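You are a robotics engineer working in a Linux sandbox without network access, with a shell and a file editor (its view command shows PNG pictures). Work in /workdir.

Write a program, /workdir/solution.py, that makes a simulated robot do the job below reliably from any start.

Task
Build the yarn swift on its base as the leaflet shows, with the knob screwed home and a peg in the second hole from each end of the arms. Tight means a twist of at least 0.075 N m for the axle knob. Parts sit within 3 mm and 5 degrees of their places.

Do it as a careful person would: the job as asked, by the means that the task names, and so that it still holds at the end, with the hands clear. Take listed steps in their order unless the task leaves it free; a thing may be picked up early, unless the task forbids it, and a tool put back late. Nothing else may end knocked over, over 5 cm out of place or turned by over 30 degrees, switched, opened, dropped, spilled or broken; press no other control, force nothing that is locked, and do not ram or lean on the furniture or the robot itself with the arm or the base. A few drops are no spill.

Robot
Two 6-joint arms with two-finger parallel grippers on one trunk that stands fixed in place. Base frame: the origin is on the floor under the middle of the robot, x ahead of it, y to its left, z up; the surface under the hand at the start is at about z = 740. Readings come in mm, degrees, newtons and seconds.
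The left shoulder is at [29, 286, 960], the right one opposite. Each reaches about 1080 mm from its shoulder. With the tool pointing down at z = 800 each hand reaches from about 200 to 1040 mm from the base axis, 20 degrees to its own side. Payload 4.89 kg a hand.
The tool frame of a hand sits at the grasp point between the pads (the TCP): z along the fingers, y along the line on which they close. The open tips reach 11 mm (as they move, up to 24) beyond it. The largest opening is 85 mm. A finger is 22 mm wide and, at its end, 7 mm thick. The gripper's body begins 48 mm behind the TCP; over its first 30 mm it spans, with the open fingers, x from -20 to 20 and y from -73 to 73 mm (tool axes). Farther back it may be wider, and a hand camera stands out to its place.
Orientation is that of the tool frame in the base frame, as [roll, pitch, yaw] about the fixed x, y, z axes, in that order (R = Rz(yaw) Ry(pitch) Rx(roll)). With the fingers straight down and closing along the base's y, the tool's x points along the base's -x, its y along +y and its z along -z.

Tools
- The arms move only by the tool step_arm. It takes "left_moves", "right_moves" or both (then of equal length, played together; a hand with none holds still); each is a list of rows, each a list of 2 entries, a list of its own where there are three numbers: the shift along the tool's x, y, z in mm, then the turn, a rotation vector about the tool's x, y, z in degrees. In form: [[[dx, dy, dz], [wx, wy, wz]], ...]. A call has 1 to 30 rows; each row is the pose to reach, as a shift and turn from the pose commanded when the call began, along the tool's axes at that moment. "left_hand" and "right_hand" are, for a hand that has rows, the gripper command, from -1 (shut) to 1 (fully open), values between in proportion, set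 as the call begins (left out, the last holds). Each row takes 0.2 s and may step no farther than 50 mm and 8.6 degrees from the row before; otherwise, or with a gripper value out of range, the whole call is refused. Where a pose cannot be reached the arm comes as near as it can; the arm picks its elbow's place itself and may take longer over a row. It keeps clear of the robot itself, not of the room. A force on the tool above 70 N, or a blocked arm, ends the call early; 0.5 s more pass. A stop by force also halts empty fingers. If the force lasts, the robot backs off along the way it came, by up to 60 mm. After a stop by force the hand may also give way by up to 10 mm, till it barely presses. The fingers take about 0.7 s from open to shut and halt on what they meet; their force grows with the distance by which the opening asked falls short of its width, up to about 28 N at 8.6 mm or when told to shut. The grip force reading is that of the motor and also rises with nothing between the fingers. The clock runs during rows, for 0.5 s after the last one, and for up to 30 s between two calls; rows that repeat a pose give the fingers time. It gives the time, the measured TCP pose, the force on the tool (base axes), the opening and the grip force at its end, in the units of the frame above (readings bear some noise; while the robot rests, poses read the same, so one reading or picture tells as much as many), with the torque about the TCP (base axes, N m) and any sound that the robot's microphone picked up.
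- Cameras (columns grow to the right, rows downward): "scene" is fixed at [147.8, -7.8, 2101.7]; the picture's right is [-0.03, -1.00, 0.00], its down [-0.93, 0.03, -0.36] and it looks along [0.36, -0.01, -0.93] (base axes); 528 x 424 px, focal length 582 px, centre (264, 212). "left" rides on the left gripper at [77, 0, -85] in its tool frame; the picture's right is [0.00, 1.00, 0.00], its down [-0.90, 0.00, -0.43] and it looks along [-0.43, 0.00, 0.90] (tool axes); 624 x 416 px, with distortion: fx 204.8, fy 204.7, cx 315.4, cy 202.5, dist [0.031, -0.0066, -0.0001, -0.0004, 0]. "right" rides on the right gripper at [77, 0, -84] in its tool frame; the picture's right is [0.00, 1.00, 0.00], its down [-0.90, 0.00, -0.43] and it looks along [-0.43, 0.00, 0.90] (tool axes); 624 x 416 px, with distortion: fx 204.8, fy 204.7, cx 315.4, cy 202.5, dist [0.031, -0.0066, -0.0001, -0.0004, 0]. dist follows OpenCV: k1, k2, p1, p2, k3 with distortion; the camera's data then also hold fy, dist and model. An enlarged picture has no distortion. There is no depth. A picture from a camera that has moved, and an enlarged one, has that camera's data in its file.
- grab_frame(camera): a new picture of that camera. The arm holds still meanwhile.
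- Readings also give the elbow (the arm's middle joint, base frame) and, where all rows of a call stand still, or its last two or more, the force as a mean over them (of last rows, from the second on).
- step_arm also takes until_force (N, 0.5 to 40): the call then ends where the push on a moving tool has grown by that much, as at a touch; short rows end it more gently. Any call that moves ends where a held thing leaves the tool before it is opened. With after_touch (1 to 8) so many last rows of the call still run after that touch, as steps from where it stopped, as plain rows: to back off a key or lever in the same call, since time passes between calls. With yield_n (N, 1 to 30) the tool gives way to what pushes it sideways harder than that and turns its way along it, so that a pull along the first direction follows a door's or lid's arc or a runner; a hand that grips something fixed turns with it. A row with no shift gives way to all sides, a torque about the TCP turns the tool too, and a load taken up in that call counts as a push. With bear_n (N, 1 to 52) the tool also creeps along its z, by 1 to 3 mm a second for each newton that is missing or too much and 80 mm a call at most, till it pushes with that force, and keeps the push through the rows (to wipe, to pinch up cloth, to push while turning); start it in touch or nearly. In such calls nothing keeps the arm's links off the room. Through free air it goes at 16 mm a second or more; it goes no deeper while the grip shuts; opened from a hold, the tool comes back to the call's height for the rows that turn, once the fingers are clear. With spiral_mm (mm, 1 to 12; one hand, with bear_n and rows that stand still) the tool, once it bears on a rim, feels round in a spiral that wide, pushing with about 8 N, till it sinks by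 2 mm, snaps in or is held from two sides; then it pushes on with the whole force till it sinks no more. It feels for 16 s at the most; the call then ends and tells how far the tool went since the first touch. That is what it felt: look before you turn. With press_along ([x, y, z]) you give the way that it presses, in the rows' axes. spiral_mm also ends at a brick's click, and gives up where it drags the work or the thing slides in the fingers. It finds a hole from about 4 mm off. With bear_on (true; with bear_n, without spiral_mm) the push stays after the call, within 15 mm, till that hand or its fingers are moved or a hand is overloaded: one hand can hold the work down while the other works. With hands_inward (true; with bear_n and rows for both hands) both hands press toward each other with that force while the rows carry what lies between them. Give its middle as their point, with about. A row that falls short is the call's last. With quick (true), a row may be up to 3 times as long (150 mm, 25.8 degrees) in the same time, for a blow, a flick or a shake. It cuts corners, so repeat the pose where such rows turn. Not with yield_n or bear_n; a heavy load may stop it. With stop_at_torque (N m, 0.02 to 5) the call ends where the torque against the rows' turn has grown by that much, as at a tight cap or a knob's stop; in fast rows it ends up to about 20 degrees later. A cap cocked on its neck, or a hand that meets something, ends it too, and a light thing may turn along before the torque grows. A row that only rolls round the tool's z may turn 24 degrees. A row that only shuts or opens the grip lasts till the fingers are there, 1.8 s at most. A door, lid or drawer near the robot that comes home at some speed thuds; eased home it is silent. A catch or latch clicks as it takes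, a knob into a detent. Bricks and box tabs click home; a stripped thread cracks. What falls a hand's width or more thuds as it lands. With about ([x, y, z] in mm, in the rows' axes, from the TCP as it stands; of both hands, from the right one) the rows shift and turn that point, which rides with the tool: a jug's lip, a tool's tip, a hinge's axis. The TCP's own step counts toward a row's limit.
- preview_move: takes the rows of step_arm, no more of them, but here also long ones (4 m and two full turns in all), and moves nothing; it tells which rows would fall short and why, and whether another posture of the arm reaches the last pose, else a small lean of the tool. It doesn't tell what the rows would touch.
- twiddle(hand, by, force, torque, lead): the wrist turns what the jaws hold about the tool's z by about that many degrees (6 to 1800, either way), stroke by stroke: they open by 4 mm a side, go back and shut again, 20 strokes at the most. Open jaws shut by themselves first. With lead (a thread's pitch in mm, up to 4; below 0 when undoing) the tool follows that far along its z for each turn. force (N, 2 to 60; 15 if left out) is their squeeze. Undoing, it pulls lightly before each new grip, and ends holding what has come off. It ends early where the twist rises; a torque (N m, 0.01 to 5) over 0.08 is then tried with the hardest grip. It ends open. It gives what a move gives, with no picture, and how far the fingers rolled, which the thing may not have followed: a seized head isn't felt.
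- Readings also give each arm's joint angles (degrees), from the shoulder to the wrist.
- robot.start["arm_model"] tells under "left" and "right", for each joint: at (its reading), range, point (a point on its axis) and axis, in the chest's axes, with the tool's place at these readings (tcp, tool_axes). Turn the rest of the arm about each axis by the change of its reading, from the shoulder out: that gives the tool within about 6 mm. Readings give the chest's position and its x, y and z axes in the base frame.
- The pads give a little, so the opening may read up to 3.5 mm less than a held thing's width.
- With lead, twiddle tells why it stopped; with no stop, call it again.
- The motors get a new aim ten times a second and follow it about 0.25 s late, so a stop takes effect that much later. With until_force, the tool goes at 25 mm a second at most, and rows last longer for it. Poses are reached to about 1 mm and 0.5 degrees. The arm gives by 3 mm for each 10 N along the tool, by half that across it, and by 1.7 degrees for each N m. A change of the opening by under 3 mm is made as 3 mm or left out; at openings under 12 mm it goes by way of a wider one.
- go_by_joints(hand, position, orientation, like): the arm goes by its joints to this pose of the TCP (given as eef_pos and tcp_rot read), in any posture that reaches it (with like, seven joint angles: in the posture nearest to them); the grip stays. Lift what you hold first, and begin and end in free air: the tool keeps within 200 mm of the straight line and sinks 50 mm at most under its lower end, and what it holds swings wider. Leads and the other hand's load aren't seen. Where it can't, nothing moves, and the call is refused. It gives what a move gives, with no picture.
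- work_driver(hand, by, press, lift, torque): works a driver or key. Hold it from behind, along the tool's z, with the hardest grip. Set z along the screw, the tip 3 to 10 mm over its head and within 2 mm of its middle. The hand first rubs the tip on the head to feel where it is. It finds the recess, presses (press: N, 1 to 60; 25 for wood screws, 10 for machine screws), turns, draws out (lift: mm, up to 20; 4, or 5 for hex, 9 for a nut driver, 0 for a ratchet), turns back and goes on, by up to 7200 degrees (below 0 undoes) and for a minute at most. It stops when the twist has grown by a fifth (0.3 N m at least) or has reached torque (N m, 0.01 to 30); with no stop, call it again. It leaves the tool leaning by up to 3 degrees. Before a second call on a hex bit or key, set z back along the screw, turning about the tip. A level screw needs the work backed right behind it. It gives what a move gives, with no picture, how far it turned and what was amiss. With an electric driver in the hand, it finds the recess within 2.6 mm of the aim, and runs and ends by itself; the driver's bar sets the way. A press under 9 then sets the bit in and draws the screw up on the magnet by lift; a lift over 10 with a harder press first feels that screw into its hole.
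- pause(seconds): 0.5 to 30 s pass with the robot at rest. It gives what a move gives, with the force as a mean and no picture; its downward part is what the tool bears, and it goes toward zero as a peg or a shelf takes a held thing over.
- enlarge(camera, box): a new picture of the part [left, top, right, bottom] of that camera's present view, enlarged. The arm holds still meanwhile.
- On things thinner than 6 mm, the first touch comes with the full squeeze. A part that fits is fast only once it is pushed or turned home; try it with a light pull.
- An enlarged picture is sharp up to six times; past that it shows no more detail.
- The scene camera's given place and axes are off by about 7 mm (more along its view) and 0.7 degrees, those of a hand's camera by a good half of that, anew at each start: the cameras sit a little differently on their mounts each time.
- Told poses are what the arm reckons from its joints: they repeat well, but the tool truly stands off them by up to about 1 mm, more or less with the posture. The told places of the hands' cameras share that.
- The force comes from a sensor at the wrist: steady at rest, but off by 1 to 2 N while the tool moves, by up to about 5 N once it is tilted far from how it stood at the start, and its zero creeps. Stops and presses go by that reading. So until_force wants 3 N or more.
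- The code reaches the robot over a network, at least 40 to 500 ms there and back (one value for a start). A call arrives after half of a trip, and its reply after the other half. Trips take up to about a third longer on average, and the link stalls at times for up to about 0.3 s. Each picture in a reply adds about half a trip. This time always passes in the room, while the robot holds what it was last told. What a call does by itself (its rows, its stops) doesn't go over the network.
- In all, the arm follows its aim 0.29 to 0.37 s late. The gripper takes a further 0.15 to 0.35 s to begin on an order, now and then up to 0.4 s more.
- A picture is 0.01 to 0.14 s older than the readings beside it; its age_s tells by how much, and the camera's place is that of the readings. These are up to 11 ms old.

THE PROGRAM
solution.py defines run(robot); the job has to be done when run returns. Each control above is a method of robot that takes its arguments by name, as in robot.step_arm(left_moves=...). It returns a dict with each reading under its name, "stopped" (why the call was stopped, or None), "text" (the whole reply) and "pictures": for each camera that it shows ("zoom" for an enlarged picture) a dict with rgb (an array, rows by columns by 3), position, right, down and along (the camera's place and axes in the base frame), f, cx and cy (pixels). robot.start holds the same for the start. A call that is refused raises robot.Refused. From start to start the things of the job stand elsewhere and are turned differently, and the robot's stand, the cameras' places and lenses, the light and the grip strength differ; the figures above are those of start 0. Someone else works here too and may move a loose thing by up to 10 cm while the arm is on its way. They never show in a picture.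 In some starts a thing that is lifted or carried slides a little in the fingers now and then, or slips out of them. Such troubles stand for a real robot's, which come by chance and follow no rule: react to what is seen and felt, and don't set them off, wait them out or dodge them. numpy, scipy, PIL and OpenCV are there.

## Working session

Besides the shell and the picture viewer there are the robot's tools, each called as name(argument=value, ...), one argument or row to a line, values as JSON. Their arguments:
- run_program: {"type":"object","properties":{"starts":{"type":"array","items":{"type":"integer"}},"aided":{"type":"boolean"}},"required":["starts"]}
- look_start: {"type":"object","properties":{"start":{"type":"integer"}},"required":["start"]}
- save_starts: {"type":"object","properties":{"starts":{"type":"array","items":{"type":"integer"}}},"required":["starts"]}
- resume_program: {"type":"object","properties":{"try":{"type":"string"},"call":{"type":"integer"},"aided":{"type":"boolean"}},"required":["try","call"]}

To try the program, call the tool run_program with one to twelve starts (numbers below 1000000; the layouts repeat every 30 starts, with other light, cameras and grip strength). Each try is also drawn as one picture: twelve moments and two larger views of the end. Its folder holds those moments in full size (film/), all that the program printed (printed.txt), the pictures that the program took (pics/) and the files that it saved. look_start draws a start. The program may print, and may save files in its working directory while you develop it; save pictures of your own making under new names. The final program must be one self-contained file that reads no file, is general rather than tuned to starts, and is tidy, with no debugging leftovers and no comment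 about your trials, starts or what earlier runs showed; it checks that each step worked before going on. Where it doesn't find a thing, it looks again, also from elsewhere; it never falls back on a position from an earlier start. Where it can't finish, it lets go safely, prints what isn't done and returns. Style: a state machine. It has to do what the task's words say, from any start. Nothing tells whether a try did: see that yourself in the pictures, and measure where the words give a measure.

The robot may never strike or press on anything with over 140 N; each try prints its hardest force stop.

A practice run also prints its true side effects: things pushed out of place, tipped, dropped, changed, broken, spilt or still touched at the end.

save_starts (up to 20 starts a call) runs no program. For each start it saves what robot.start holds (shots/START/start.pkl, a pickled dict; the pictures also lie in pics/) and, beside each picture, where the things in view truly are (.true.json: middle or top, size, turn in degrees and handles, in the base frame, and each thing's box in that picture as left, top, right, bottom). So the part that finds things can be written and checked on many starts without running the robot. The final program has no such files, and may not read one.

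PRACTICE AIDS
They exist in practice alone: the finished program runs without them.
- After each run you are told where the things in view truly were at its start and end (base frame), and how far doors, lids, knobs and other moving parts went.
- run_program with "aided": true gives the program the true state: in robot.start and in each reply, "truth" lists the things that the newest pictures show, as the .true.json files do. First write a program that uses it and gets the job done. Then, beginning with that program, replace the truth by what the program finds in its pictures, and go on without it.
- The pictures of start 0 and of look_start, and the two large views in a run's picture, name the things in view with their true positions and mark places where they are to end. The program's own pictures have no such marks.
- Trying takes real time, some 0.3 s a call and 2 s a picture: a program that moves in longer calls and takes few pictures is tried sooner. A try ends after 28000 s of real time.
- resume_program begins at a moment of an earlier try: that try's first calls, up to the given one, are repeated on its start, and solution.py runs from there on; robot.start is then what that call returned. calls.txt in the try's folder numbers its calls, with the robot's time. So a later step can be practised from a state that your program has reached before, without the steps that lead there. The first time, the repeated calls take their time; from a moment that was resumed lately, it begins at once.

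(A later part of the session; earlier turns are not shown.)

```bash
cd /workdir && wc -l src/*.py && cat src/e_world.py
```

```text
  310 src/a_geo.py
  149 src/b_fit.py
  150 src/c_find.py
  184 src/d_hand.py
  331 src/e_world.py
  770 src/f_job.py
 1894 total


# ---------------------------------------------------------------- the table and what is on it

COUNTS = {"foot": 1, "arm": 2, "hub": 1, "knob": 1, "peg": 4, "rest": 4, "arm tray": 1, "fittings tray": 1}
TRAY_LOADS = {"arm tray": ("foot", "arm"), "fittings tray": ("hub", "knob", "peg", "rest")}
TRAY_FLOOR, RACK, DRAW_HEIGHT = 8.0, 28.0, 14.0
BARS = ("base", "foot", "arm")
ARM_MIDDLE = lap_bar(44, 32, 20, 33, 1, [(0, 4.5, 1)])


@functools.lru_cache(64)
def placed_skin(shape, pose):
    skin = pose(shape.skin)
    return skin, skin.min(axis=0), skin.max(axis=0)


class Thing:
    def __init__(self, kind, pose):
        self.kind, self.shape, self.pose = kind, SHAPES[kind], pose
        self.inspected = False

    @property
    def skin(self):
        return placed_skin(self.shape, self.pose)[0]


def overlap(a, b):
    """How deep two things reach into each other."""
    return -min(a.shape.distance(a.pose.local(b.skin)).min(), b.shape.distance(b.pose.local(a.skin)).min())


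def equivalents(kind, pose):
    """The poses in which a thing of the kind fills the same space."""
    if kind in BARS:
        return [pose, Pose(pose.p, pose.R @ turn(Z, 180))]
    axes = [pose.axis] + [-pose.axis] * (kind in ("hub", "rest"))
    level = turn(Z, bearing(pose.axis))
    return [Pose(pose.p, swing(Z, axis) @ level @ turn(Z, yaw)) for axis in axes if axis[2] > -0.7 or len(axes) == 1
            for yaw in range(0, 360, 15)]


def levelled(pose):
    """The pose with its steepest axis made plumb."""
    axis = pose.R[:, np.abs(pose.R[2]).argmax()]
    return Pose(pose.p, swing(axis, Z * np.sign(axis[2])) @ pose.R)


def tipped(thing):
    """A thing's supposed pose, that pose tipped a little to each side, and for a fallen peg end for end."""
    pose = thing.pose
    along = unit(pose.R[:, 0] * FLAT) if thing.kind in BARS else heading(bearing(pose.axis))
    tips = ((along, 14), (np.cross(Z, along), 3)) if thing.kind in BARS else ((along, 20), (np.cross(Z, along), 20))
    poses = [pose] + [Pose(pose.p, turn(axis, side * angle) @ pose.R) for axis, angle in tips for side in (-1, 1)]
    if thing.kind == "peg" and pose.axis[2] < 0.9:
        poses += [pose @ Pose(z * Z, R) for z in (-15, 0, 15) for R in (UPRIGHT, OVERTURNED)]
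    return poses


def fit_resting(views, kind, guess, reach, others=()):
    """Fits a thing that rests somewhere: level, unless the views speak for a tilt."""
    shape = SHAPES[kind]
    fit = fit_pose(views, shape, guess, [reach] * 3 + [8, 8, 6], reach, others)
    if angle_between(fit.pose.R[2], levelled(fit.pose).R[2]) < 9:
        level = fit_pose(views, shape, levelled(fit.pose), [3, 3, 3, 0.2, 0.2, 3], 2.5, others)
        fit = level if level.score > fit.score - 0.025 else fit
    return fit


def fit_thing(views, kind, guess, reach, others=()):
    """Fits a resting thing; an arm or a knob is tried either way up. Only an arm's middle tells which way
    its notch opens, and a knob's plain top fits its underside fairly well too."""
    if kind not in ("arm", "knob"):
        return fit_resting(views, kind, guess, reach, others)
    fits = [fit_resting(views, kind, pose, reach, others) for pose in (guess, guess @ Pose(R=OVERTURNED))]
    if kind == "knob":
        return max(fits, key=lambda fit: fit.score - 0.04 * fit.pose.axis[2])
    return max(fits, key=lambda fit: fit.score + fit_pose(views, ARM_MIDDLE, fit.pose, [0.2] * 6, 1.0, others).score)


class Grip:
    """A way to hold a part: the tool's pose in the part's frame, the part's width and how much it is disliked."""

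    def __init__(self, tool, width, cost=0.0):
        self.tool, self.width, self.cost = tool, width, cost
        self.from_top = tool.axis[2] < -0.5


def tip_grip(point, width, cost, tilt, edge, face=UPRIGHT, depth=0.0):
    """The grip that has the point between the finger tips, by edge off their middle and by depth behind their end."""
    R = tool_down(0, tilt)
    return Grip(Pose(R=face.T) @ Pose(np.array(point) - R @ [edge, 0, finger_reach(width) - depth], R), width, cost)


def bar_grips(width, height, depth, offset):
    """On any face, beside the middle, so that the axle passes the palm; best with the bore on the camera's side."""
    return [tip_grip([side * x, 0, high / 2 - depth + shallow + abs(tilt) / 12], wide,
                     (x - offset) / 20 + (side < 0) * 0.6 + abs(tilt) / 25 + shallow / 2, tilt, -6 * np.sign(tilt), face)
            for face, wide, high in ((UPRIGHT, width, height), (OVERTURNED, width, height), (ON_SIDE, height, width))
            for side in (1, -1) for x in (offset, offset + 15, offset + 35) for tilt, shallow in ((0, 0), (-20, 0), (20, 0), (0, 7))]


def top_grips(width, z, tilts):
    """For a round part that stands: from above down to the height z, with any of the (tilt, cost)."""
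    return [tip_grip([0, 0, z + abs(tilt) / 12], width, cost, tilt, -6 * np.sign(tilt)) for tilt, cost in tilts]


def side_grips(width, z, cost, tilt, edge=0.0, depth=0.0):
    """For a round part that lies on its side: from either side, at an angle of tilt to its axis."""
    return [tip_grip([0, 0, z], width, cost, side * tilt, side * edge, depth=depth) for side in (-1, 1)]


GRIPS = {
    "foot": bar_grips(45, 24, 18, 42),
    "arm": bar_grips(32, 20, 16, 40),
    "hub": top_grips(48, -4.5, [(0, 0), (-25, 0.8)]) + side_grips(48, -6, 3, 45, -4) + side_grips(48, 0, 9, 90, depth=4.5),
    "knob": top_grips(32, -4, [(0, 0)]) + side_grips(32, -3, 3, 45, -4) + side_grips(32, 1, 9, 90, depth=4.5)
    + side_grips(32, 3.5, 10, 135, 4),
    "peg": top_grips(14, 30, [(0, 0), (-20, 0.6), (-35, 1.0), (-48, 1.4)]) + side_grips(14, 30, 3, 45, 4)
    + [grip for z in (30, 0, -15, 15, -32, 45) for grip in side_grips(14, z, 5, 90, depth=4.5)]
    + side_grips(8, -50, 6, 90, depth=4.5) + side_grips(14, 30, 9, 135, 4),
    "rest": top_grips(38, -4, [(30, 0), (-30, 0.3), (42, 0.6), (-42, 0.9)]) + side_grips(38, -3, 3, 45, -4)
    + side_grips(38, 0, 9, 90, depth=4.5),
}


class World:
    """The things found so far, and the room that they leave to the hands."""

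    def __init__(self):
        self.things, self.table, self.pushed_from = [], TABLE, []

    def of_kind(self, kind):
        return [thing for thing in self.things if thing.kind == kind]

    def near(self, point, *but):
        """Shapes and poses of the things that may hide something at the point."""
        return [(t.shape, t.pose) for t in self.things if t not in but and (norm(t.pose.p - point) < 330 or t.kind == "leaflet")]

    def gap(self, points, but=(), girth=0.0):
        """The least room around balls at the points. The table and the trays may be passed closer than other things."""
        least = 4 * (points[:, 2].min() - girth - self.table)
        for thing in self.things:
            if thing not in but:
                _, low, high = placed_skin(thing.shape, thing.pose)
                close = ((points > low - girth - 30) & (points < high + girth + 30)).all(axis=1)
                if close.any():
                    distance = thing.shape.distance(thing.pose.local(points[close])).min() - girth
                    least = min(least, distance * 4 if "tray" in thing.kind else distance - 6 * (thing.kind == "leaflet"))
        return least

    def bars(self, but):
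        return [thing for thing in self.things if thing.kind in BARS and thing is not but]

    def in_sight(self, part, eye):
        """The share of a part that no bar hides from the eye."""
        points = part.skin[::1 + len(part.skin) // 150]
        hidden = [bar.shape.hides(bar.pose.local(eye), bar.pose.local(points), -1.0) for bar in self.bars(part)]
        return 1 - float(np.any(hidden, axis=0).mean())

    def way_out(self, hand, tool, grip, part):
        """The least level shift by which the hand draws a part clear of the bars that hang over it, or None."""
        bars = [bar for bar in self.bars(part) if bar.kind != "base"]
        above = np.concatenate([part.skin + rise * Z for rise in (35, 50, 65, 80)])
        moving = np.concatenate([part.skin, tool(gripper_shape(round(grip.width)).skin)]) + DRAW_HEIGHT * Z
        for shift in [0 * X] + [far * heading(angle) for far in (30, 60, 90) for angle in range(0, 360, 20)]:
            if all(bar.shape.distance(bar.pose.local(above + shift)).min() > 7 for bar in bars):
                if not shift.any() or hand.reaches(tool.moved(shift + 60 * Z), 5) and all(
                        self.gap(moving + share * shift, [part]) > 1.5 for share in np.linspace(1, 0.15, 6)):
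                    return shift
        return None

    def room(self, hand, tool):
        """The least room around the hand, its wrist and its load with the tool at a pose."""
        points = tool(gripper_shape(round(hand.opening)).skin)
        if hand.load:
            points = np.concatenate([points, (tool @ hand.hold)(hand.load.shape.skin)])
        return min(self.gap(points, [hand.load]), self.gap(hand.wrist(tool), [hand.load], hand.GIRTH))

    def stand(self, hand, poses, grip, part, rise=60.0, margin=14.0, play=1.5):
        """For a part at any of the poses: the best place for the tool, as (cost, tool, opening around the part).
        The arm must reach it, and the place that much higher, with a margin; the hand must have that much play."""
        ranked = []
        for pose in poses:
            tool = pose @ grip.tool
            lean = angle_between(tool.axis, -Z)
            if lean < 66 - 0.7 * margin and hand.reaches(tool, margin) and hand.reaches(tool.moved(rise * Z), margin):
                slack, roll = hand.posture(tool.moved(rise * Z))
                ranked.append(((roll / 160) ** 2 + lean / 60 + max(0, 50 - slack) / 30, tool))
        best = (np.inf, None, None)
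        for cost, tool in sorted(ranked, key=lambda option: option[0]):
            for spare, penalty in ((18, 0), (9, 0.8)):
                if cost + penalty < best[0]:
                    opening = min(round(grip.width + spare), 85) if grip.width else 0
                    points = np.concatenate([tool(gripper_shape(opening).skin), tool(gripper_shape(round(grip.width)).skin),
                                             tool.moved(-40 * tool.axis)(gripper_shape(opening).skin),
                                             tool.moved(-45 * tool.axis + 30 * Z)(gripper_shape(opening).skin)])
                    gap = min(self.gap(points, [part]), self.gap(hand.wrist(tool), [part], hand.GIRTH))
                    total = cost + penalty + max(0, 9 - gap) / 4
                    if gap > play and total < best[0]:
                        best = (total, tool, opening)
        return best

    def pick(self, hand, grip, part):
        """The best way to take a part where it lies, as (cost, tool, opening around the part, way out)."""
        cost, tool, opening = self.stand(hand, equivalents(part.kind, part.pose), grip, part)
        shift = tool and self.way_out(hand, tool, grip, part)
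        return (np.inf, None, None, None) if shift is None else (cost + norm(shift) / 40, tool, opening, shift)

    def fingertips(self, hand, thing, point, yaws, tilt=0.0):
        """The best place for the tool with its shut finger tips at a point on or beside the thing, or None."""
        poses = [Pose(point, turn(Z, yaw)) for yaw in yaws]
        return self.stand(hand, poses, tip_grip([0, 0, 0], 0, 0, tilt, -11 * np.sign(tilt)), thing, 45)[1]

    def pushes(self, part):
        """Ways to push a part, as (heading, start of the finger tips, their shift, the part after it), roomiest first.
        A round part is pushed through its middle; a long one slantwise at an end, which swings that end out.
        No push is tried twice, and none drives the part against a bar."""
        pose, skin = part.pose, part.skin
        ways = [(angle, 0, 0) for angle in range(0, 360, 30)]
        if part.kind in (*BARS, "peg"):
            along = bearing(pose.axis if part.kind == "peg" else pose.R[:, 0])
            ways = [(along + end, side * veer, side * aside) for end in (0, 180) for side in (-1, 1) for veer, aside in ((50, 20), (28, -9))]
        pushes = []
        for (angle, veer, aside), height in itertools.product(ways, (5.5, 13.5)):
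            lever, shift = heading(angle) * ((skin - pose.p) @ heading(angle)).min(), 46 * heading(angle + veer)
            spin = 0.75 * np.cross(lever, shift) / (lever @ lever)
            after = Thing(part.kind, Pose(pose.p + shift - np.cross(spin, lever), turn(spin, np.degrees(1)) @ pose.R))
            start = (pose.p + lever - 19 * heading(angle + aside)) * FLAT + (skin[:, 2].min() + height) * Z
            repeated = any(norm((start - earlier)[:2]) < 4 for earlier in self.pushed_from)
            if start[2] < skin[:, 2].max() - 5 and not repeated and all(overlap(after, bar) < 5 for bar in self.bars(part)):
                pushes.append((angle, start, shift, after))
        return sorted(pushes, key=lambda push: -self.gap(push[3].skin + 5 * Z, [part]))

    def push(self, hands, part, loose):
        """A (hand, tool, start, shift, the part after it) by which the finger tips push a part to where it can be taken,
        or None. Other loose parts may be pushed along."""
        fallback = None
        for tilt, (angle, start, shift, after), hand in itertools.product((0, -35), self.pushes(part), hands):
            tool = self.fingertips(hand, part, start, angle + np.arange(0, 360, 90), tilt)
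            if tool and hand.reaches(tool.moved(shift + 45 * Z), 5) and all(
                    self.gap(tool.moved(share * shift)(gripper_shape(0).skin), loose) > 2 for share in (1, 0.7, 0.35)):
                fallback = fallback or (hand, tool, start, shift, after)
                if any(self.stand(hand, equivalents(part.kind, after.pose), grip, part)[1] for grip in GRIPS[part.kind]):
                    return hand, tool, start, shift, after
        return fallback

    def free_spots(self, part, lie, near):
        """Poses in which the part could be laid down between the trays' far ends and off their rims, nearest first."""
        trays = [thing for thing in self.things if "tray" in thing.kind]
        corners = np.concatenate([thing.skin for thing in trays + self.of_kind("base")])
        low, high = corners.min(axis=0), corners.max(axis=0)
        height = self.table - (part.shape.skin @ lie.T)[:, 2].min()
        places = [np.array([x, y, height]) for x in np.arange(low[0], high[0], 35) for y in np.arange(low[1], high[1], 35)]
        for place in sorted(places, key=lambda place: norm(place - near)):
            for yaw in (0,) if lie is UPRIGHT and part.kind not in BARS else (0, 90, 180, 270):
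                pose = Pose(place, turn(Z, yaw) @ lie)
                skin = pose(part.shape.skin)
                rims = np.array([(np.abs(tray.pose.local(skin)) - tray.shape.boxes[0][1])[:, :2].max(axis=1) for tray in trays])
                floor = TRAY_FLOOR * (rims < 0).any()
                if (skin.min(axis=0) > low)[:2].all() and (np.abs(rims) > 24).all():
                    if self.gap(np.concatenate([skin + (floor + rise) * Z for rise in (10, 50, 90)]), [part]) > 27:
                        yield pose.moved(floor * Z)

    def detect(self, views, kind, lies, floor):
        """Things of the kind that the views show on a floor of that height over the table, as (quality, thing)."""
        poses = [pose for view in views for pose in guesses(view, kind, lies, self.table + floor, COUNTS[kind] + 2)]
        if kind == "peg":
            poses += standing_pegs(views, [UPRIGHT], self.table + max(floor, RACK), 8)
            poses += standing_pegs(views, ASKEW, self.table + floor, 5) if floor >= RACK else []
        found = []
        for n, guess in enumerate(poses):
            if any(norm(guess.p - pose.p) < 4 and norm(turn_of(guess.R @ pose.R.T)) < 4 for pose in poses[:n]):
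                continue
            others = self.near(guess.p)
            fit = fit_thing(views, kind, guess, 5, others)
            colour = colour_match(views, kind, fit.pose, others)
            quality = fit.score * (1 + colour) / 2
            if quality > 0.33 and colour > 0.35 and fit.points > 30:
                thing = Thing(kind, fit.pose)
                found.append((quality + self.load_share(thing), thing))
        return found

    def find_leaflet(self, views, behind):
        """Takes in the leaflet, which faces the robot from near that point, so that the hands keep off it."""
        fits = [fit_pose(views, SHAPES["leaflet"], guess, [12, 12, 0.3, 0.2, 0.2, 4], 8) for view in views
                for guess in guesses(view, "leaflet", [(turn(Z, -35) @ LEANING, 70)], self.table - 3, 12)
                if norm(guess.p - behind) < 150]
        fit = max(fits, key=lambda fit: fit.score ** 2 * fit.points, default=None)
        if fit and fit.score > 0.5:
            self.things.append(Thing("leaflet", fit.pose))

    def load_share(self, tray):
        """For a tray: the share of the parts that belong on it that lie on it."""
        parts = [thing for thing in self.things if thing.kind in TRAY_LOADS.get(tray.kind, ())]
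        return sum(tray.shape.hides(2000 * Z, tray.pose.local([part.pose.p - 200 * Z]), 0)[0] for part in parts) / max(len(parts), 1)

    def allows(self, thing):
        """Whether a thing can be where it is supposed: held up, and in the way of no other."""
        rivals = [other for other in self.things if "tray" in other.kind or "tray" not in thing.kind]
        lowest = thing.skin[:, 2].min() - self.table
        held_up = -5 < lowest < 18 or lowest > 0 and any(overlap(thing, other) > -6 for other in rivals)
        return held_up and not any(self.clash(thing, other) for other in rivals)

    @staticmethod
    def clash(a, b):
        kinds = {a.kind, b.kind}
        if a.kind == b.kind and norm((a.pose.p - b.pose.p) * (FLAT if a.kind == "peg" else 1)) < 12:
            return True
        if b.kind == "base" and norm((a.pose.p - b.pose.p)[:2]) < 4:
            return a.kind == "foot" and abs(wrap(a.pose.yaw - b.pose.yaw, 180)) < 20 and a.pose.p[2] < b.pose.p[2] + 12
        if "peg" in kinds and kinds & {"arm", "rest", "fittings tray"} and min(abs(a.pose.axis[2]), abs(b.pose.axis[2])) > 0.8:
            return False
        return overlap(a, b) > (2.5 if "tray" in a.kind else 4.5)

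    def missing(self):
        return [kind for kind, count in COUNTS.items() if "tray" not in kind and len(self.of_kind(kind)) < count]

    def take_stock(self, view_sets):
        """Looks through sets of views for the things as they are laid out, and takes in the best of each kind."""
        for kind, count in COUNTS.items():
            found = [item for views in view_sets for item in self.detect(views, kind, USUAL_LIES[kind], 6 * ("tray" not in kind))]
            for _, thing in sorted(found, key=lambda item: -item[0]):
                if len(self.of_kind(kind)) < count and self.allows(thing):
                    self.things.append(thing)

    def suspects(self, views, kind):
        """Where the views suggest a thing of the kind, however it lies and on whatever, best first."""
        found = [item for floor in (4, RACK, 79) for item in self.detect(views, kind, USUAL_LIES[kind] + FALLEN_LIES[kind], floor)]
        things = [thing for _, thing in sorted(found, key=lambda item: -item[0]) if self.allows(thing)]
        return [thing for n, thing in enumerate(things) if all(norm(thing.pose.p - other.pose.p) > 3 for other in things[:n])]
```

```bash
cd /workdir && head -n 400 src/f_job.py
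```

```text
# ---------------------------------------------------------------- the job

STEPS = ([("cross foot", "foot"), ("hub", "hub"), ("lower arm", "arm"), ("upper arm", "arm"), ("knob", "knob")]
         + [(f"peg {n}", "peg") for n in range(1, 5)] + [(f"yarn rest {n}", "rest") for n in range(1, 5)])
FOOT, HUB, LOWER_ARM, UPPER_ARM, KNOB, FIRST_PEG, FIRST_REST, DONE = 0, 1, 2, 3, 4, 5, 9, 13
ARM_ANGLE = 45.0
PEG_HOLE = ARM_HOLES[-2]
KNOB_TWIST, KNOB_PITCH, KNOB_TRAVEL = 0.12, 1.25, 9.0
HOLD_DOWN = 12.0
MOST_ROUNDS = 24
SEEN, CLEARLY_SEEN = 0.42, 0.54
GUIDE_SPREAD = {"base": [3, 3, 1.5, 0.2, 0.2, 2], "arm": [3, 3, 1.5, 0.7, 0.7, 2], "peg": [3, 3, 1, 1.5, 1.5, 1]}


class Job:
    """The state machine. Each state is a method that returns the next one."""

    def __init__(self, robot):
        self.robot = robot
        self.hands = [Hand(robot, "left"), Hand(robot, "right")]
        self.hand = self.hands[0]
        self.world = World()
        self.helper = self.base = self.part = self.grip = self.tool = self.swivel = self.shove = None
        self.built, self.holes = {}, []
        self.surveyed = self.relay = False
        self.rounds = collections.Counter()

    def run(self):
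        """Whatever goes wrong in a state leads to recover, and too many rounds in a step to give_up."""
        state = self.survey
        while state:
            self.rounds[self.step, state.__name__] += 1
            if self.rounds[self.step, state.__name__] > MOST_ROUNDS and state != self.give_up:
                state = self.give_up
            try:
                state = state()
            except Exception as trouble:
                print(f"{self.step_name}: {trouble}")
                state = self.recover if state != self.give_up else None

    @property
    def step(self):
        return next(step for step in range(DONE + 1) if step not in self.built)

    @property
    def step_name(self):
        return STEPS[self.step][0] if self.step < DONE else "last look"

    # ------------------------------------------------------------ moving and looking

    @property
    def other_hand(self):
        return self.hands[self.hand is self.hands[0]]

    def use(self, hand):
        if hand is not self.hand:
            self.travel(self.hand.home)
            self.hand = hand

    def dismiss_helper(self):
        helper, self.helper = self.helper, None
        if helper:
            helper.aim = helper.pose
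            helper.let_go()
            self.travel(helper.home, hand=helper)

    def nearest_hand(self, point):
        return min(self.hands, key=lambda hand: norm(point - hand.shoulder))

    def travel(self, goal, opening=None, hand=None):
        """Takes a hand, usually the working one, to the goal, as high over the things on the way as is needed."""
        hand = hand or self.hand
        start = hand.aim
        best = (-np.inf, None)
        for height in np.arange(min(start.p[2], goal.p[2], 1139), 1140, 15):
            way = hand.way(*(pose.moved(max(height - pose.p[2], 0) * Z) for pose in (start, goal)))
            way = [hand.within_reach(pose) for pose in way] if best[1] else way
            room = min(self.world.room(hand, pose) for pose in way)
            if room > best[0]:
                best = (room, way)
            if room > 14:
                break
        if best[0] < 2:
            raise NoWay("there is no free way for the hand")
        way = best[1]
        rise = [way[0]] * 2 if way[0].p[2] > start.p[2] + 1 else []
        sink = [way[-1]] * 2 if way[-1].p[2] > goal.p[2] + 1 else []
        hand.move([*rise, *way[1:-1], *sink, goal], opening=opening)

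    def touch(self, hand, tool):
        """Sets the shut finger tips down on what lies under them with the tool at about that pose."""
        self.travel(tool.moved(25 * Z), 0, hand)
        hand.set_opening(0)
        if not hand.follow([tool.moved(-12 * Z)], 1.5, until_force=4):
            raise Trouble("the finger tips feel nothing")

    def view_from(self, point, distance, asides=(-16, 16), rolls=(0, 45, -45, 90, -90, 135, -135), leans=(0, 18, 36), subject=None):
        """Poses with a view of the point that the working hand can take; of a subject, the bars hide as little as may be."""
        hand = self.hand
        now = hand.posture(hand.aim)[1]
        most, best = -1.0, []
        for farther, lean, roll in itertools.product((0, 50, 110, 180), leans, sorted(rolls, key=lambda r: abs(r - now))):
            poses = [hand.viewpoint(point, distance + farther, lean, roll, aside) for aside in asides]
            if most < 0.7 and all(hand.reaches(pose, 12) and self.world.room(hand, pose) > 20 for pose in poses):
                share = np.mean([self.world.in_sight(subject, pose(hand.eye.p)) if subject else 1 for pose in poses])
                if share > most + 0.05:
                    most, best = share, poses
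        return sorted(best, key=lambda pose: norm(pose.p - hand.aim.p))

    def look(self, poses, points):
        views = []
        for pose in poses:
            self.travel(pose)
            views.append(self.hand.photo(points))
        if not views:
            raise NoWay("there is no place to look from")
        return views

    def look_at(self, thing):
        skin = thing.skin - thing.pose.p
        poses = self.view_from(thing.pose.p, 165 + 0.3 * norm(np.ptp(skin, axis=0)), subject=thing)
        return self.look(poses, thing.pose.p + 1.15 * skin)

    def look_around(self, place, points=None):
        """Two views from high over a place, of the table round it or enlarged to the points."""
        place = place * FLAT + (self.world.table + 20) * Z
        corners = place + np.array([[x, y, 0] for x in (-210, 210) for y in (-210, 210)])
        return self.look(self.view_from(place, 350, (-12, 12), rolls=(0,)), corners if points is None else points)

    def refit(self, thing, views, spread=None, reach=4.0, guesses=(), least=SEEN):
        """Measures a thing anew in the views, within a spread if it is known how it rests. Tells whether it is there."""
        others = self.world.near(thing.pose.p, thing, self.hand.load)
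        fits = [fit_thing(views, thing.kind, guess, reach, others) if spread is None else
                fit_pose(views, thing.shape, guess, spread, reach, others) for guess in guesses or [thing.pose]]
        fit = max(fits, key=lambda fit: fit.score * (fit.points > 20))
        if fit.score < least or fit.points <= 20:
            return False
        axle = self.base.pose.p
        angle = bearing(fit.pose.p - axle) - bearing(thing.pose.p - axle) if thing.kind == "peg" else fit.pose.yaw - thing.pose.yaw
        shift = self.about_axle(angle).moved((fit.pose.p - axle) * (thing is self.base))
        for rider in self.riders(thing):
            rider.pose = shift @ rider.pose
        thing.pose = fit.pose
        return True

    def refit_built(self, thing, views):
        return self.refit(thing, views, GUIDE_SPREAD[thing.kind], guesses=[levelled(thing.pose)])

    @property
    def rotor(self):
        """The built parts that turn about the axle."""
        return [part for part in self.built.values() if part.kind in ("arm", "peg", "rest")]

    def riders(self, thing):
        """The built parts that move when the thing does."""
        if thing is self.base:
            return list(self.built.values())
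        return self.rotor if thing in self.rotor and thing.kind != "rest" else []

    def about_axle(self, angle):
        return Pose(self.base.pose.p, turn(Z, angle)) @ Pose(-self.base.pose.p)

    def find_again(self, thing, views, period, within):
        """Measures a built bar that may have turned, and moved within so far; of headings that look alike it keeps the nearest."""
        found = [Pose(guess.p if norm(guess.p - thing.pose.p) < within else thing.pose.p,
                      turn(Z, wrap(guess.yaw - thing.pose.yaw, period)) @ levelled(thing.pose).R)
                 for guess in guesses(views[0], thing.kind, [(UPRIGHT, 180)], thing.skin[:, 2].min(), 3)]
        found += [self.about_axle(angle) @ levelled(thing.pose) for angle in (0, -6, 6, -12, 12, -18, 18)]
        spread = np.array(GUIDE_SPREAD[thing.kind]) * [2, 2, 1, 1, 1, 1]
        return self.refit(thing, views, spread, 6, found) and self.refit_built(thing, views)

    def measure_hold(self):
        """Measures where the load sits in the fingers; it may have slid."""
        hand, shape = self.hand, self.hand.load.shape
        near = shape.skin[np.linalg.norm(hand.hold(shape.skin), axis=1) < 125]
        view = hand.photo((hand.pose @ hand.hold)(1.25 * near))
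        view.blockers.pop()
        pads = hand.pose @ Pose((finger_reach(hand.opening) - 10) * Z)
        believed = hand.pose @ hand.hold
        steady = fit_pose([view], shape, believed, [0.4, 1, 0.5, 0.4, 0.4, 0.4], 2.0, frame=pads)
        sideways, spread = (0, -7, 7), [5, 1.5, 5, 1, 8, 1]
        if hand.load.kind == "peg":
            # Its outline hardly tells how far a peg is from the camera, so it keeps its place across the pads.
            pads, sideways, spread = Pose(pads.p, believed.R), (0,), [0.4, 1, 6, 1, 8, 1]
            pads.R = swing(hand.pose.axis, -believed.axis) @ hand.pose.R
        slides = [pads @ Pose([x, 0, z], turn(Y, pitch)) for x in sideways for z in (0, -5, 5, 10) for pitch in (0, -7, 7)]
        slid = max((fit_pose([view], shape, slide @ pads.inv() @ believed, spread, 4.0, frame=slide) for slide in slides),
                   key=lambda fit: fit.score)
        doubt = 0.025 + 0.004 * norm(slid.pose(believed.local(pads.p)) - pads.p)
        fit = slid if slid.score > steady.score + doubt else steady
        if fit.score < SEEN:
            raise Trouble("the part is not seen where it should be in the fingers")
        hand.hold = hand.pose.inv() @ fit.pose

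    # ------------------------------------------------------------ where the parts go

    def seat(self, step):
        """The pose in which the part of a step ends, the thing that guides it there, and how far it slides on that."""
        base = Pose(self.base.pose(70 * Z) * FLAT + (self.world.table + 12) * Z, turn(Z, self.base.pose.yaw))
        if step >= FIRST_REST:
            peg = self.built[step - 4]
            return Pose(peg.pose(-32 * Z) * FLAT + base(74 * Z) * Z, peg.pose.R), peg, 95
        if step >= FIRST_PEG:
            arm, x = self.holes[step - FIRST_PEG]
            return Pose(arm.pose(x * X) * FLAT + base(106 * Z) * Z), arm, 17
        if step == UPPER_ARM:
            return Pose(base(57 * Z), turn(Z, self.built[LOWER_ARM].pose.yaw + 90) @ OVERTURNED), self.base, 33
        height, yaw, slide = {FOOT: (0, 90, 92), HUB: (29.5, 0, 68), LOWER_ARM: (57, ARM_ANGLE, 33), KNOB: (78, 0, 12)}[step]
        return base @ Pose(height * Z, turn(Z, yaw)), self.base, slide

    def trust_seats(self):
        """Puts the built parts at the heights of their seats, which are known better than views tell them."""
        for step, part in self.built.items():
            pose = part.pose if part.kind == "peg" else levelled(part.pose)
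            part.pose = Pose(pose.p * FLAT + self.seat(step)[0].p * Z, pose.R)

    def loose(self, *kinds):
        return [thing for thing in self.world.things if thing.kind in kinds and thing not in self.built.values()]

    def candidates(self):
        """The loose parts that fit the present step; one that has fallen in among the swift goes first."""
        parts = self.loose(STEPS[self.step][1])
        return [part for part in parts if np.linalg.norm((part.skin - self.base.pose.p) * FLAT, axis=1).min() < 150] or parts

    def neighbours(self, part):
        """The loose parts within a finger's reach of a part, nearest first."""
        return sorted((other for other in self.loose(*GRIPS) if overlap(part, other) > -22), key=lambda other: -overlap(part, other))

    def forget(self, parts):
        self.world.things = [thing for thing in self.world.things if thing not in parts]

    def ways_in(self, hands, part):
        """The ways to set a part in the present step's seat, as (cost, hand, grip), best first."""
        seat, _, slide = self.seat(self.step)
        poses, grips = equivalents(part.kind, seat), GRIPS[part.kind][:1] if part.kind == "knob" else GRIPS[part.kind]
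        ways = [(grip.cost + self.world.stand(hand, poses, grip, part, slide + 22, margin=9, play=0.3)[0], hand, grip)
                for hand in hands for grip in grips]
        return sorted((way for way in ways if way[0] < np.inf), key=lambda way: way[0])

    def plan(self, hands, parts):
        """The best (hand, part, grip) to take one of the parts straight to the present step's seat, or None."""
        least, best = np.inf, None
        for (cost, hand, grip), part in itertools.product(self.ways_in(hands, parts[0]), parts):
            cost += norm(part.pose.p - hand.shoulder) / 300
            if cost < least:
                cost += self.world.pick(hand, grip, part)[0]
                if cost < least:
                    least, best = cost, (hand, part, grip)
        return best

    def wrong_face(self, part, tool):
        """Whether a bar is held by another face than the one that ends on top; tool is in the bar's frame."""
        return part.kind in BARS and tool.axis[2] * (-1 if self.step == UPPER_ARM else 1) > -0.5

    def plan_relay(self, hands, part):
        """A (hand, part, grip) to take a part to the other hand, or to a spot from which it is easier to go on, or None."""
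        options = [(grip.cost + self.world.pick(hand, grip, part)[0], hand, grip) for hand in hands for grip in GRIPS[part.kind]]
        options.sort(key=lambda option: option[0])
        for (cost, hand, grip), spots in zip(options, itertools.tee(self.relay_spots(part), 8)):
            if cost < np.inf and (self.wrong_face(part, grip.tool) or self.tool_at_spot(hand, part, grip, spots, 14)):
                return hand, part, grip
        return None

    def relay_spots(self, part):
        """Free spots from which a hand can take the part to its seat; then those from which one can set it upright."""
        kind, near = part.kind, (self.seat(self.step)[0].p + part.pose.p) / 2
        ready = LYING if kind == "peg" else OVERTURNED if self.step == UPPER_ARM else UPRIGHT
        lies = [(ready, [way[1:] for way in self.ways_in(self.hands, part)])]
        if kind not in (*BARS, "peg"):
            lies.append((LYING, [(hand, grip) for hand in self.hands for grip in GRIPS[kind] if grip.from_top]))
        for lie, ways in lies:
            spots = (spot for spot in self.world.free_spots(part, lie, near) if norm(spot.p - part.pose.p) > 20)
            for spot in itertools.islice(spots, 80 if ways else 0):
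                if any(self.world.stand(hand, equivalents(kind, spot), grip, part, margin=18, play=2.2)[1] for hand, grip in ways):
                    yield spot

    def tool_at_spot(self, hand, part, grip, spots, margin):
        """A pose of the tool that lays the part down on one of the spots, or None. Held from its top, only a peg is laid flat."""
        tools = (self.world.stand(hand, equivalents(part.kind, spot), grip, part, 120, margin, margin / 9)[1] for spot in spots
                 if abs(spot.axis[2]) > 0.5 or part.kind == "peg" or not grip.from_top)
        return next(filter(None, tools), None)

    def tool_at_seat(self):
        """Where the tool is when the load, as it is held, is seated; close to the pose chosen before, if there is one."""
        hand = self.hand
        seat, _, slide = self.seat(self.step)
        poses = equivalents(self.part.kind, seat)
        if self.tool is None:
            centred = Grip(hand.hold.moved(-hand.hold.p * Y).inv(), self.grip.width)
            return self.world.stand(hand, poses, centred, self.part, slide + 20, margin=3, play=-1.2)[1]
        return min((pose @ hand.hold.inv() for pose in poses), key=lambda tool: norm(turn_of(tool.R @ self.tool.R.T)))

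    # ------------------------------------------------------------ states: taking stock

    def survey(self):
        """Finds the base and the leaflet behind it, and calibrates both cameras on the base."""
        left, right = self.hands
        self.use(left)
        self.travel(right.home, Hand.OPEN, right)
        self.find_base()
        behind = self.base.pose.p + 220 * X
        self.world.find_leaflet(self.look_around(behind - 70 * X, behind + [[-90, -330, 0], [90, 330, 0]]), behind)
        self.use(right)
        if not self.calibrate(self.base):
            raise Trouble("the second camera does not see the base")
        self.surveyed = True
        return self.take_stock

    def take_stock(self):
        """Looks over the table on either side of the base for the loose parts, as if none were known."""
        view_sets = []
        for hand in reversed(self.hands):
            self.use(hand)
            view_sets.append(self.look_around(self.base.pose.p + 320 * hand.side * Y))
        self.forget(self.loose(*GRIPS))
        self.world.take_stock(view_sets)
        return self.choose

    def find_base(self):
        for x, y in ((700, 0), (600, 0), (820, 0), (700, 250), (700, -200)):
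            views = self.look(self.view_from(np.array([x, y, TABLE]), 380, (0,), rolls=(0,)), None)
            fits = [fit_pose(views, SHAPES["base"], guess, [8, 8, 8, 1, 1, 4], 6)
                    for guess in guesses(views[0], "base", USUAL_LIES["base"], TABLE, 3)]
            for fit in sorted(fits, key=lambda fit: -fit.score)[:2]:
                self.base = Thing("base", fit.pose)
                self.world.things = [self.base]
                if fit.score > 0.35 and self.calibrate(self.base):
                    return
        raise Trouble("the base is not found")

    def calibrate(self, base):
        """Fits the working hand's camera mount, and with it the base, to views from several sides, far and near.
        The height of the base, which views tell badly, is felt."""
        hand, middle = self.hand, base.pose(20 * Z)
        end = min((-80 * X + 12 * Z, 80 * X + 12 * Z), key=lambda point: norm(base.pose(point) - hand.shoulder))
        stations = ((middle, 270, (-80, -50), (0, 18, 36)), (middle, 400, (0,), (0, 18)), (middle, 270, (80, 50), (0, 18, 36)),
                    (middle, 270, (0,), (30, 42)), (base.pose(end), 165, (0,), (0, 18)))
        views = self.look([pose for point, distance, rolls, leans in stations
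                           for pose in self.view_from(point, distance, (0,), rolls, leans)], base.skin)
        for reach in (14, 7):
            hand.mount.p, hand.mount.R = np.zeros(3), np.eye(3)
            fit = fit_pose(views, base.shape, base.pose, [12, 12, 3, 0.3, 0.3, 5], reach, calibrate=True)
            if fit.score > 0.52 and len(views) > 2:
                break
        else:
            return False
        base.pose = fit.pose
        self.touch(hand, hand.rolled(base.pose(end) + finger_reach(0) * Z, -Z, 0))
        self.world.table = hand.pose.p[2] - finger_reach(0) - 24
        hand.move([hand.aim.moved(30 * Z)], 10)
        felt = Pose(base.pose.p * FLAT + (self.world.table + 12) * Z, base.pose.R)
        base.pose = fit_pose(views, base.shape, felt, [12, 12, 0.01, 0.3, 0.3, 5], 7, calibrate=True).pose
        hand.cast = colour_cast(views, "base", base.pose)
        return True

    def measure_swift(self):
        """Measures the swift anew from above: it may have been moved, and the arms turned. Tells whether it is seen.
        Once there are arms, the top one tells where the axle is, since they may hide the base."""
        views = self.look_around(self.base.pose.p)
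        arms = [self.built[step] for step in (UPPER_ARM, LOWER_ARM) if step in self.built]
        if not arms:
            return self.find_again(self.base, views, 90 if self.built else 180, np.inf)
        if self.find_again(arms[0], views, 180 / len(arms), 120):
            shift = (arms[0].pose.p - self.base.pose.p) * FLAT
            for thing in {self.base, *self.built.values()} - {arms[0]}:
                thing.pose = thing.pose.moved(shift * (norm(shift) > 3))
        self.find_again(self.base, views, 90, 0)
        return all(self.find_again(arm, views, 180 / len(arms), 0) for arm in arms)

    def remeasure(self):
        if not self.measure_swift():
            raise Trouble("the swift is not seen as it was built")
        if self.hand.load:
            return self.align
        return self.review if self.step == DONE else self.choose

    def search(self):
        """Looks for a missing part, first where it was last known to be, then all over the table."""
        kind = self.world.missing()[0]
        last = (self.part or self.base).pose.p
        if self.rotor:
            self.measure_swift()
        places = [self.base.pose.p + [x, y, 0] for x in (30, -150) for y in (0, -280, 280, -540, 540)]
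        for place in [last, *sorted(places, key=lambda place: norm(place - last))]:
            self.use(self.nearest_hand(place))
            for thing in self.world.suspects(self.look_around(place), kind)[:4]:
                if self.borne_out(thing, place):
                    self.world.things.append(thing)
                    return self.choose
        return self.take_stock if self.rounds[self.step, "take_stock"] < 2 else self.give_up

    def borne_out(self, thing, place):
        """Whether what the wide views from over a place suggest also shows in enlarged views, and then from close by."""
        def shows_in(views):
            return self.refit(thing, views, guesses=tipped(thing), least=CLEARLY_SEEN) and self.world.allows(thing)

        try:
            return shows_in(self.look_around(place, thing.pose(1.3 * thing.shape.skin))) and shows_in(self.look_at(thing))
```

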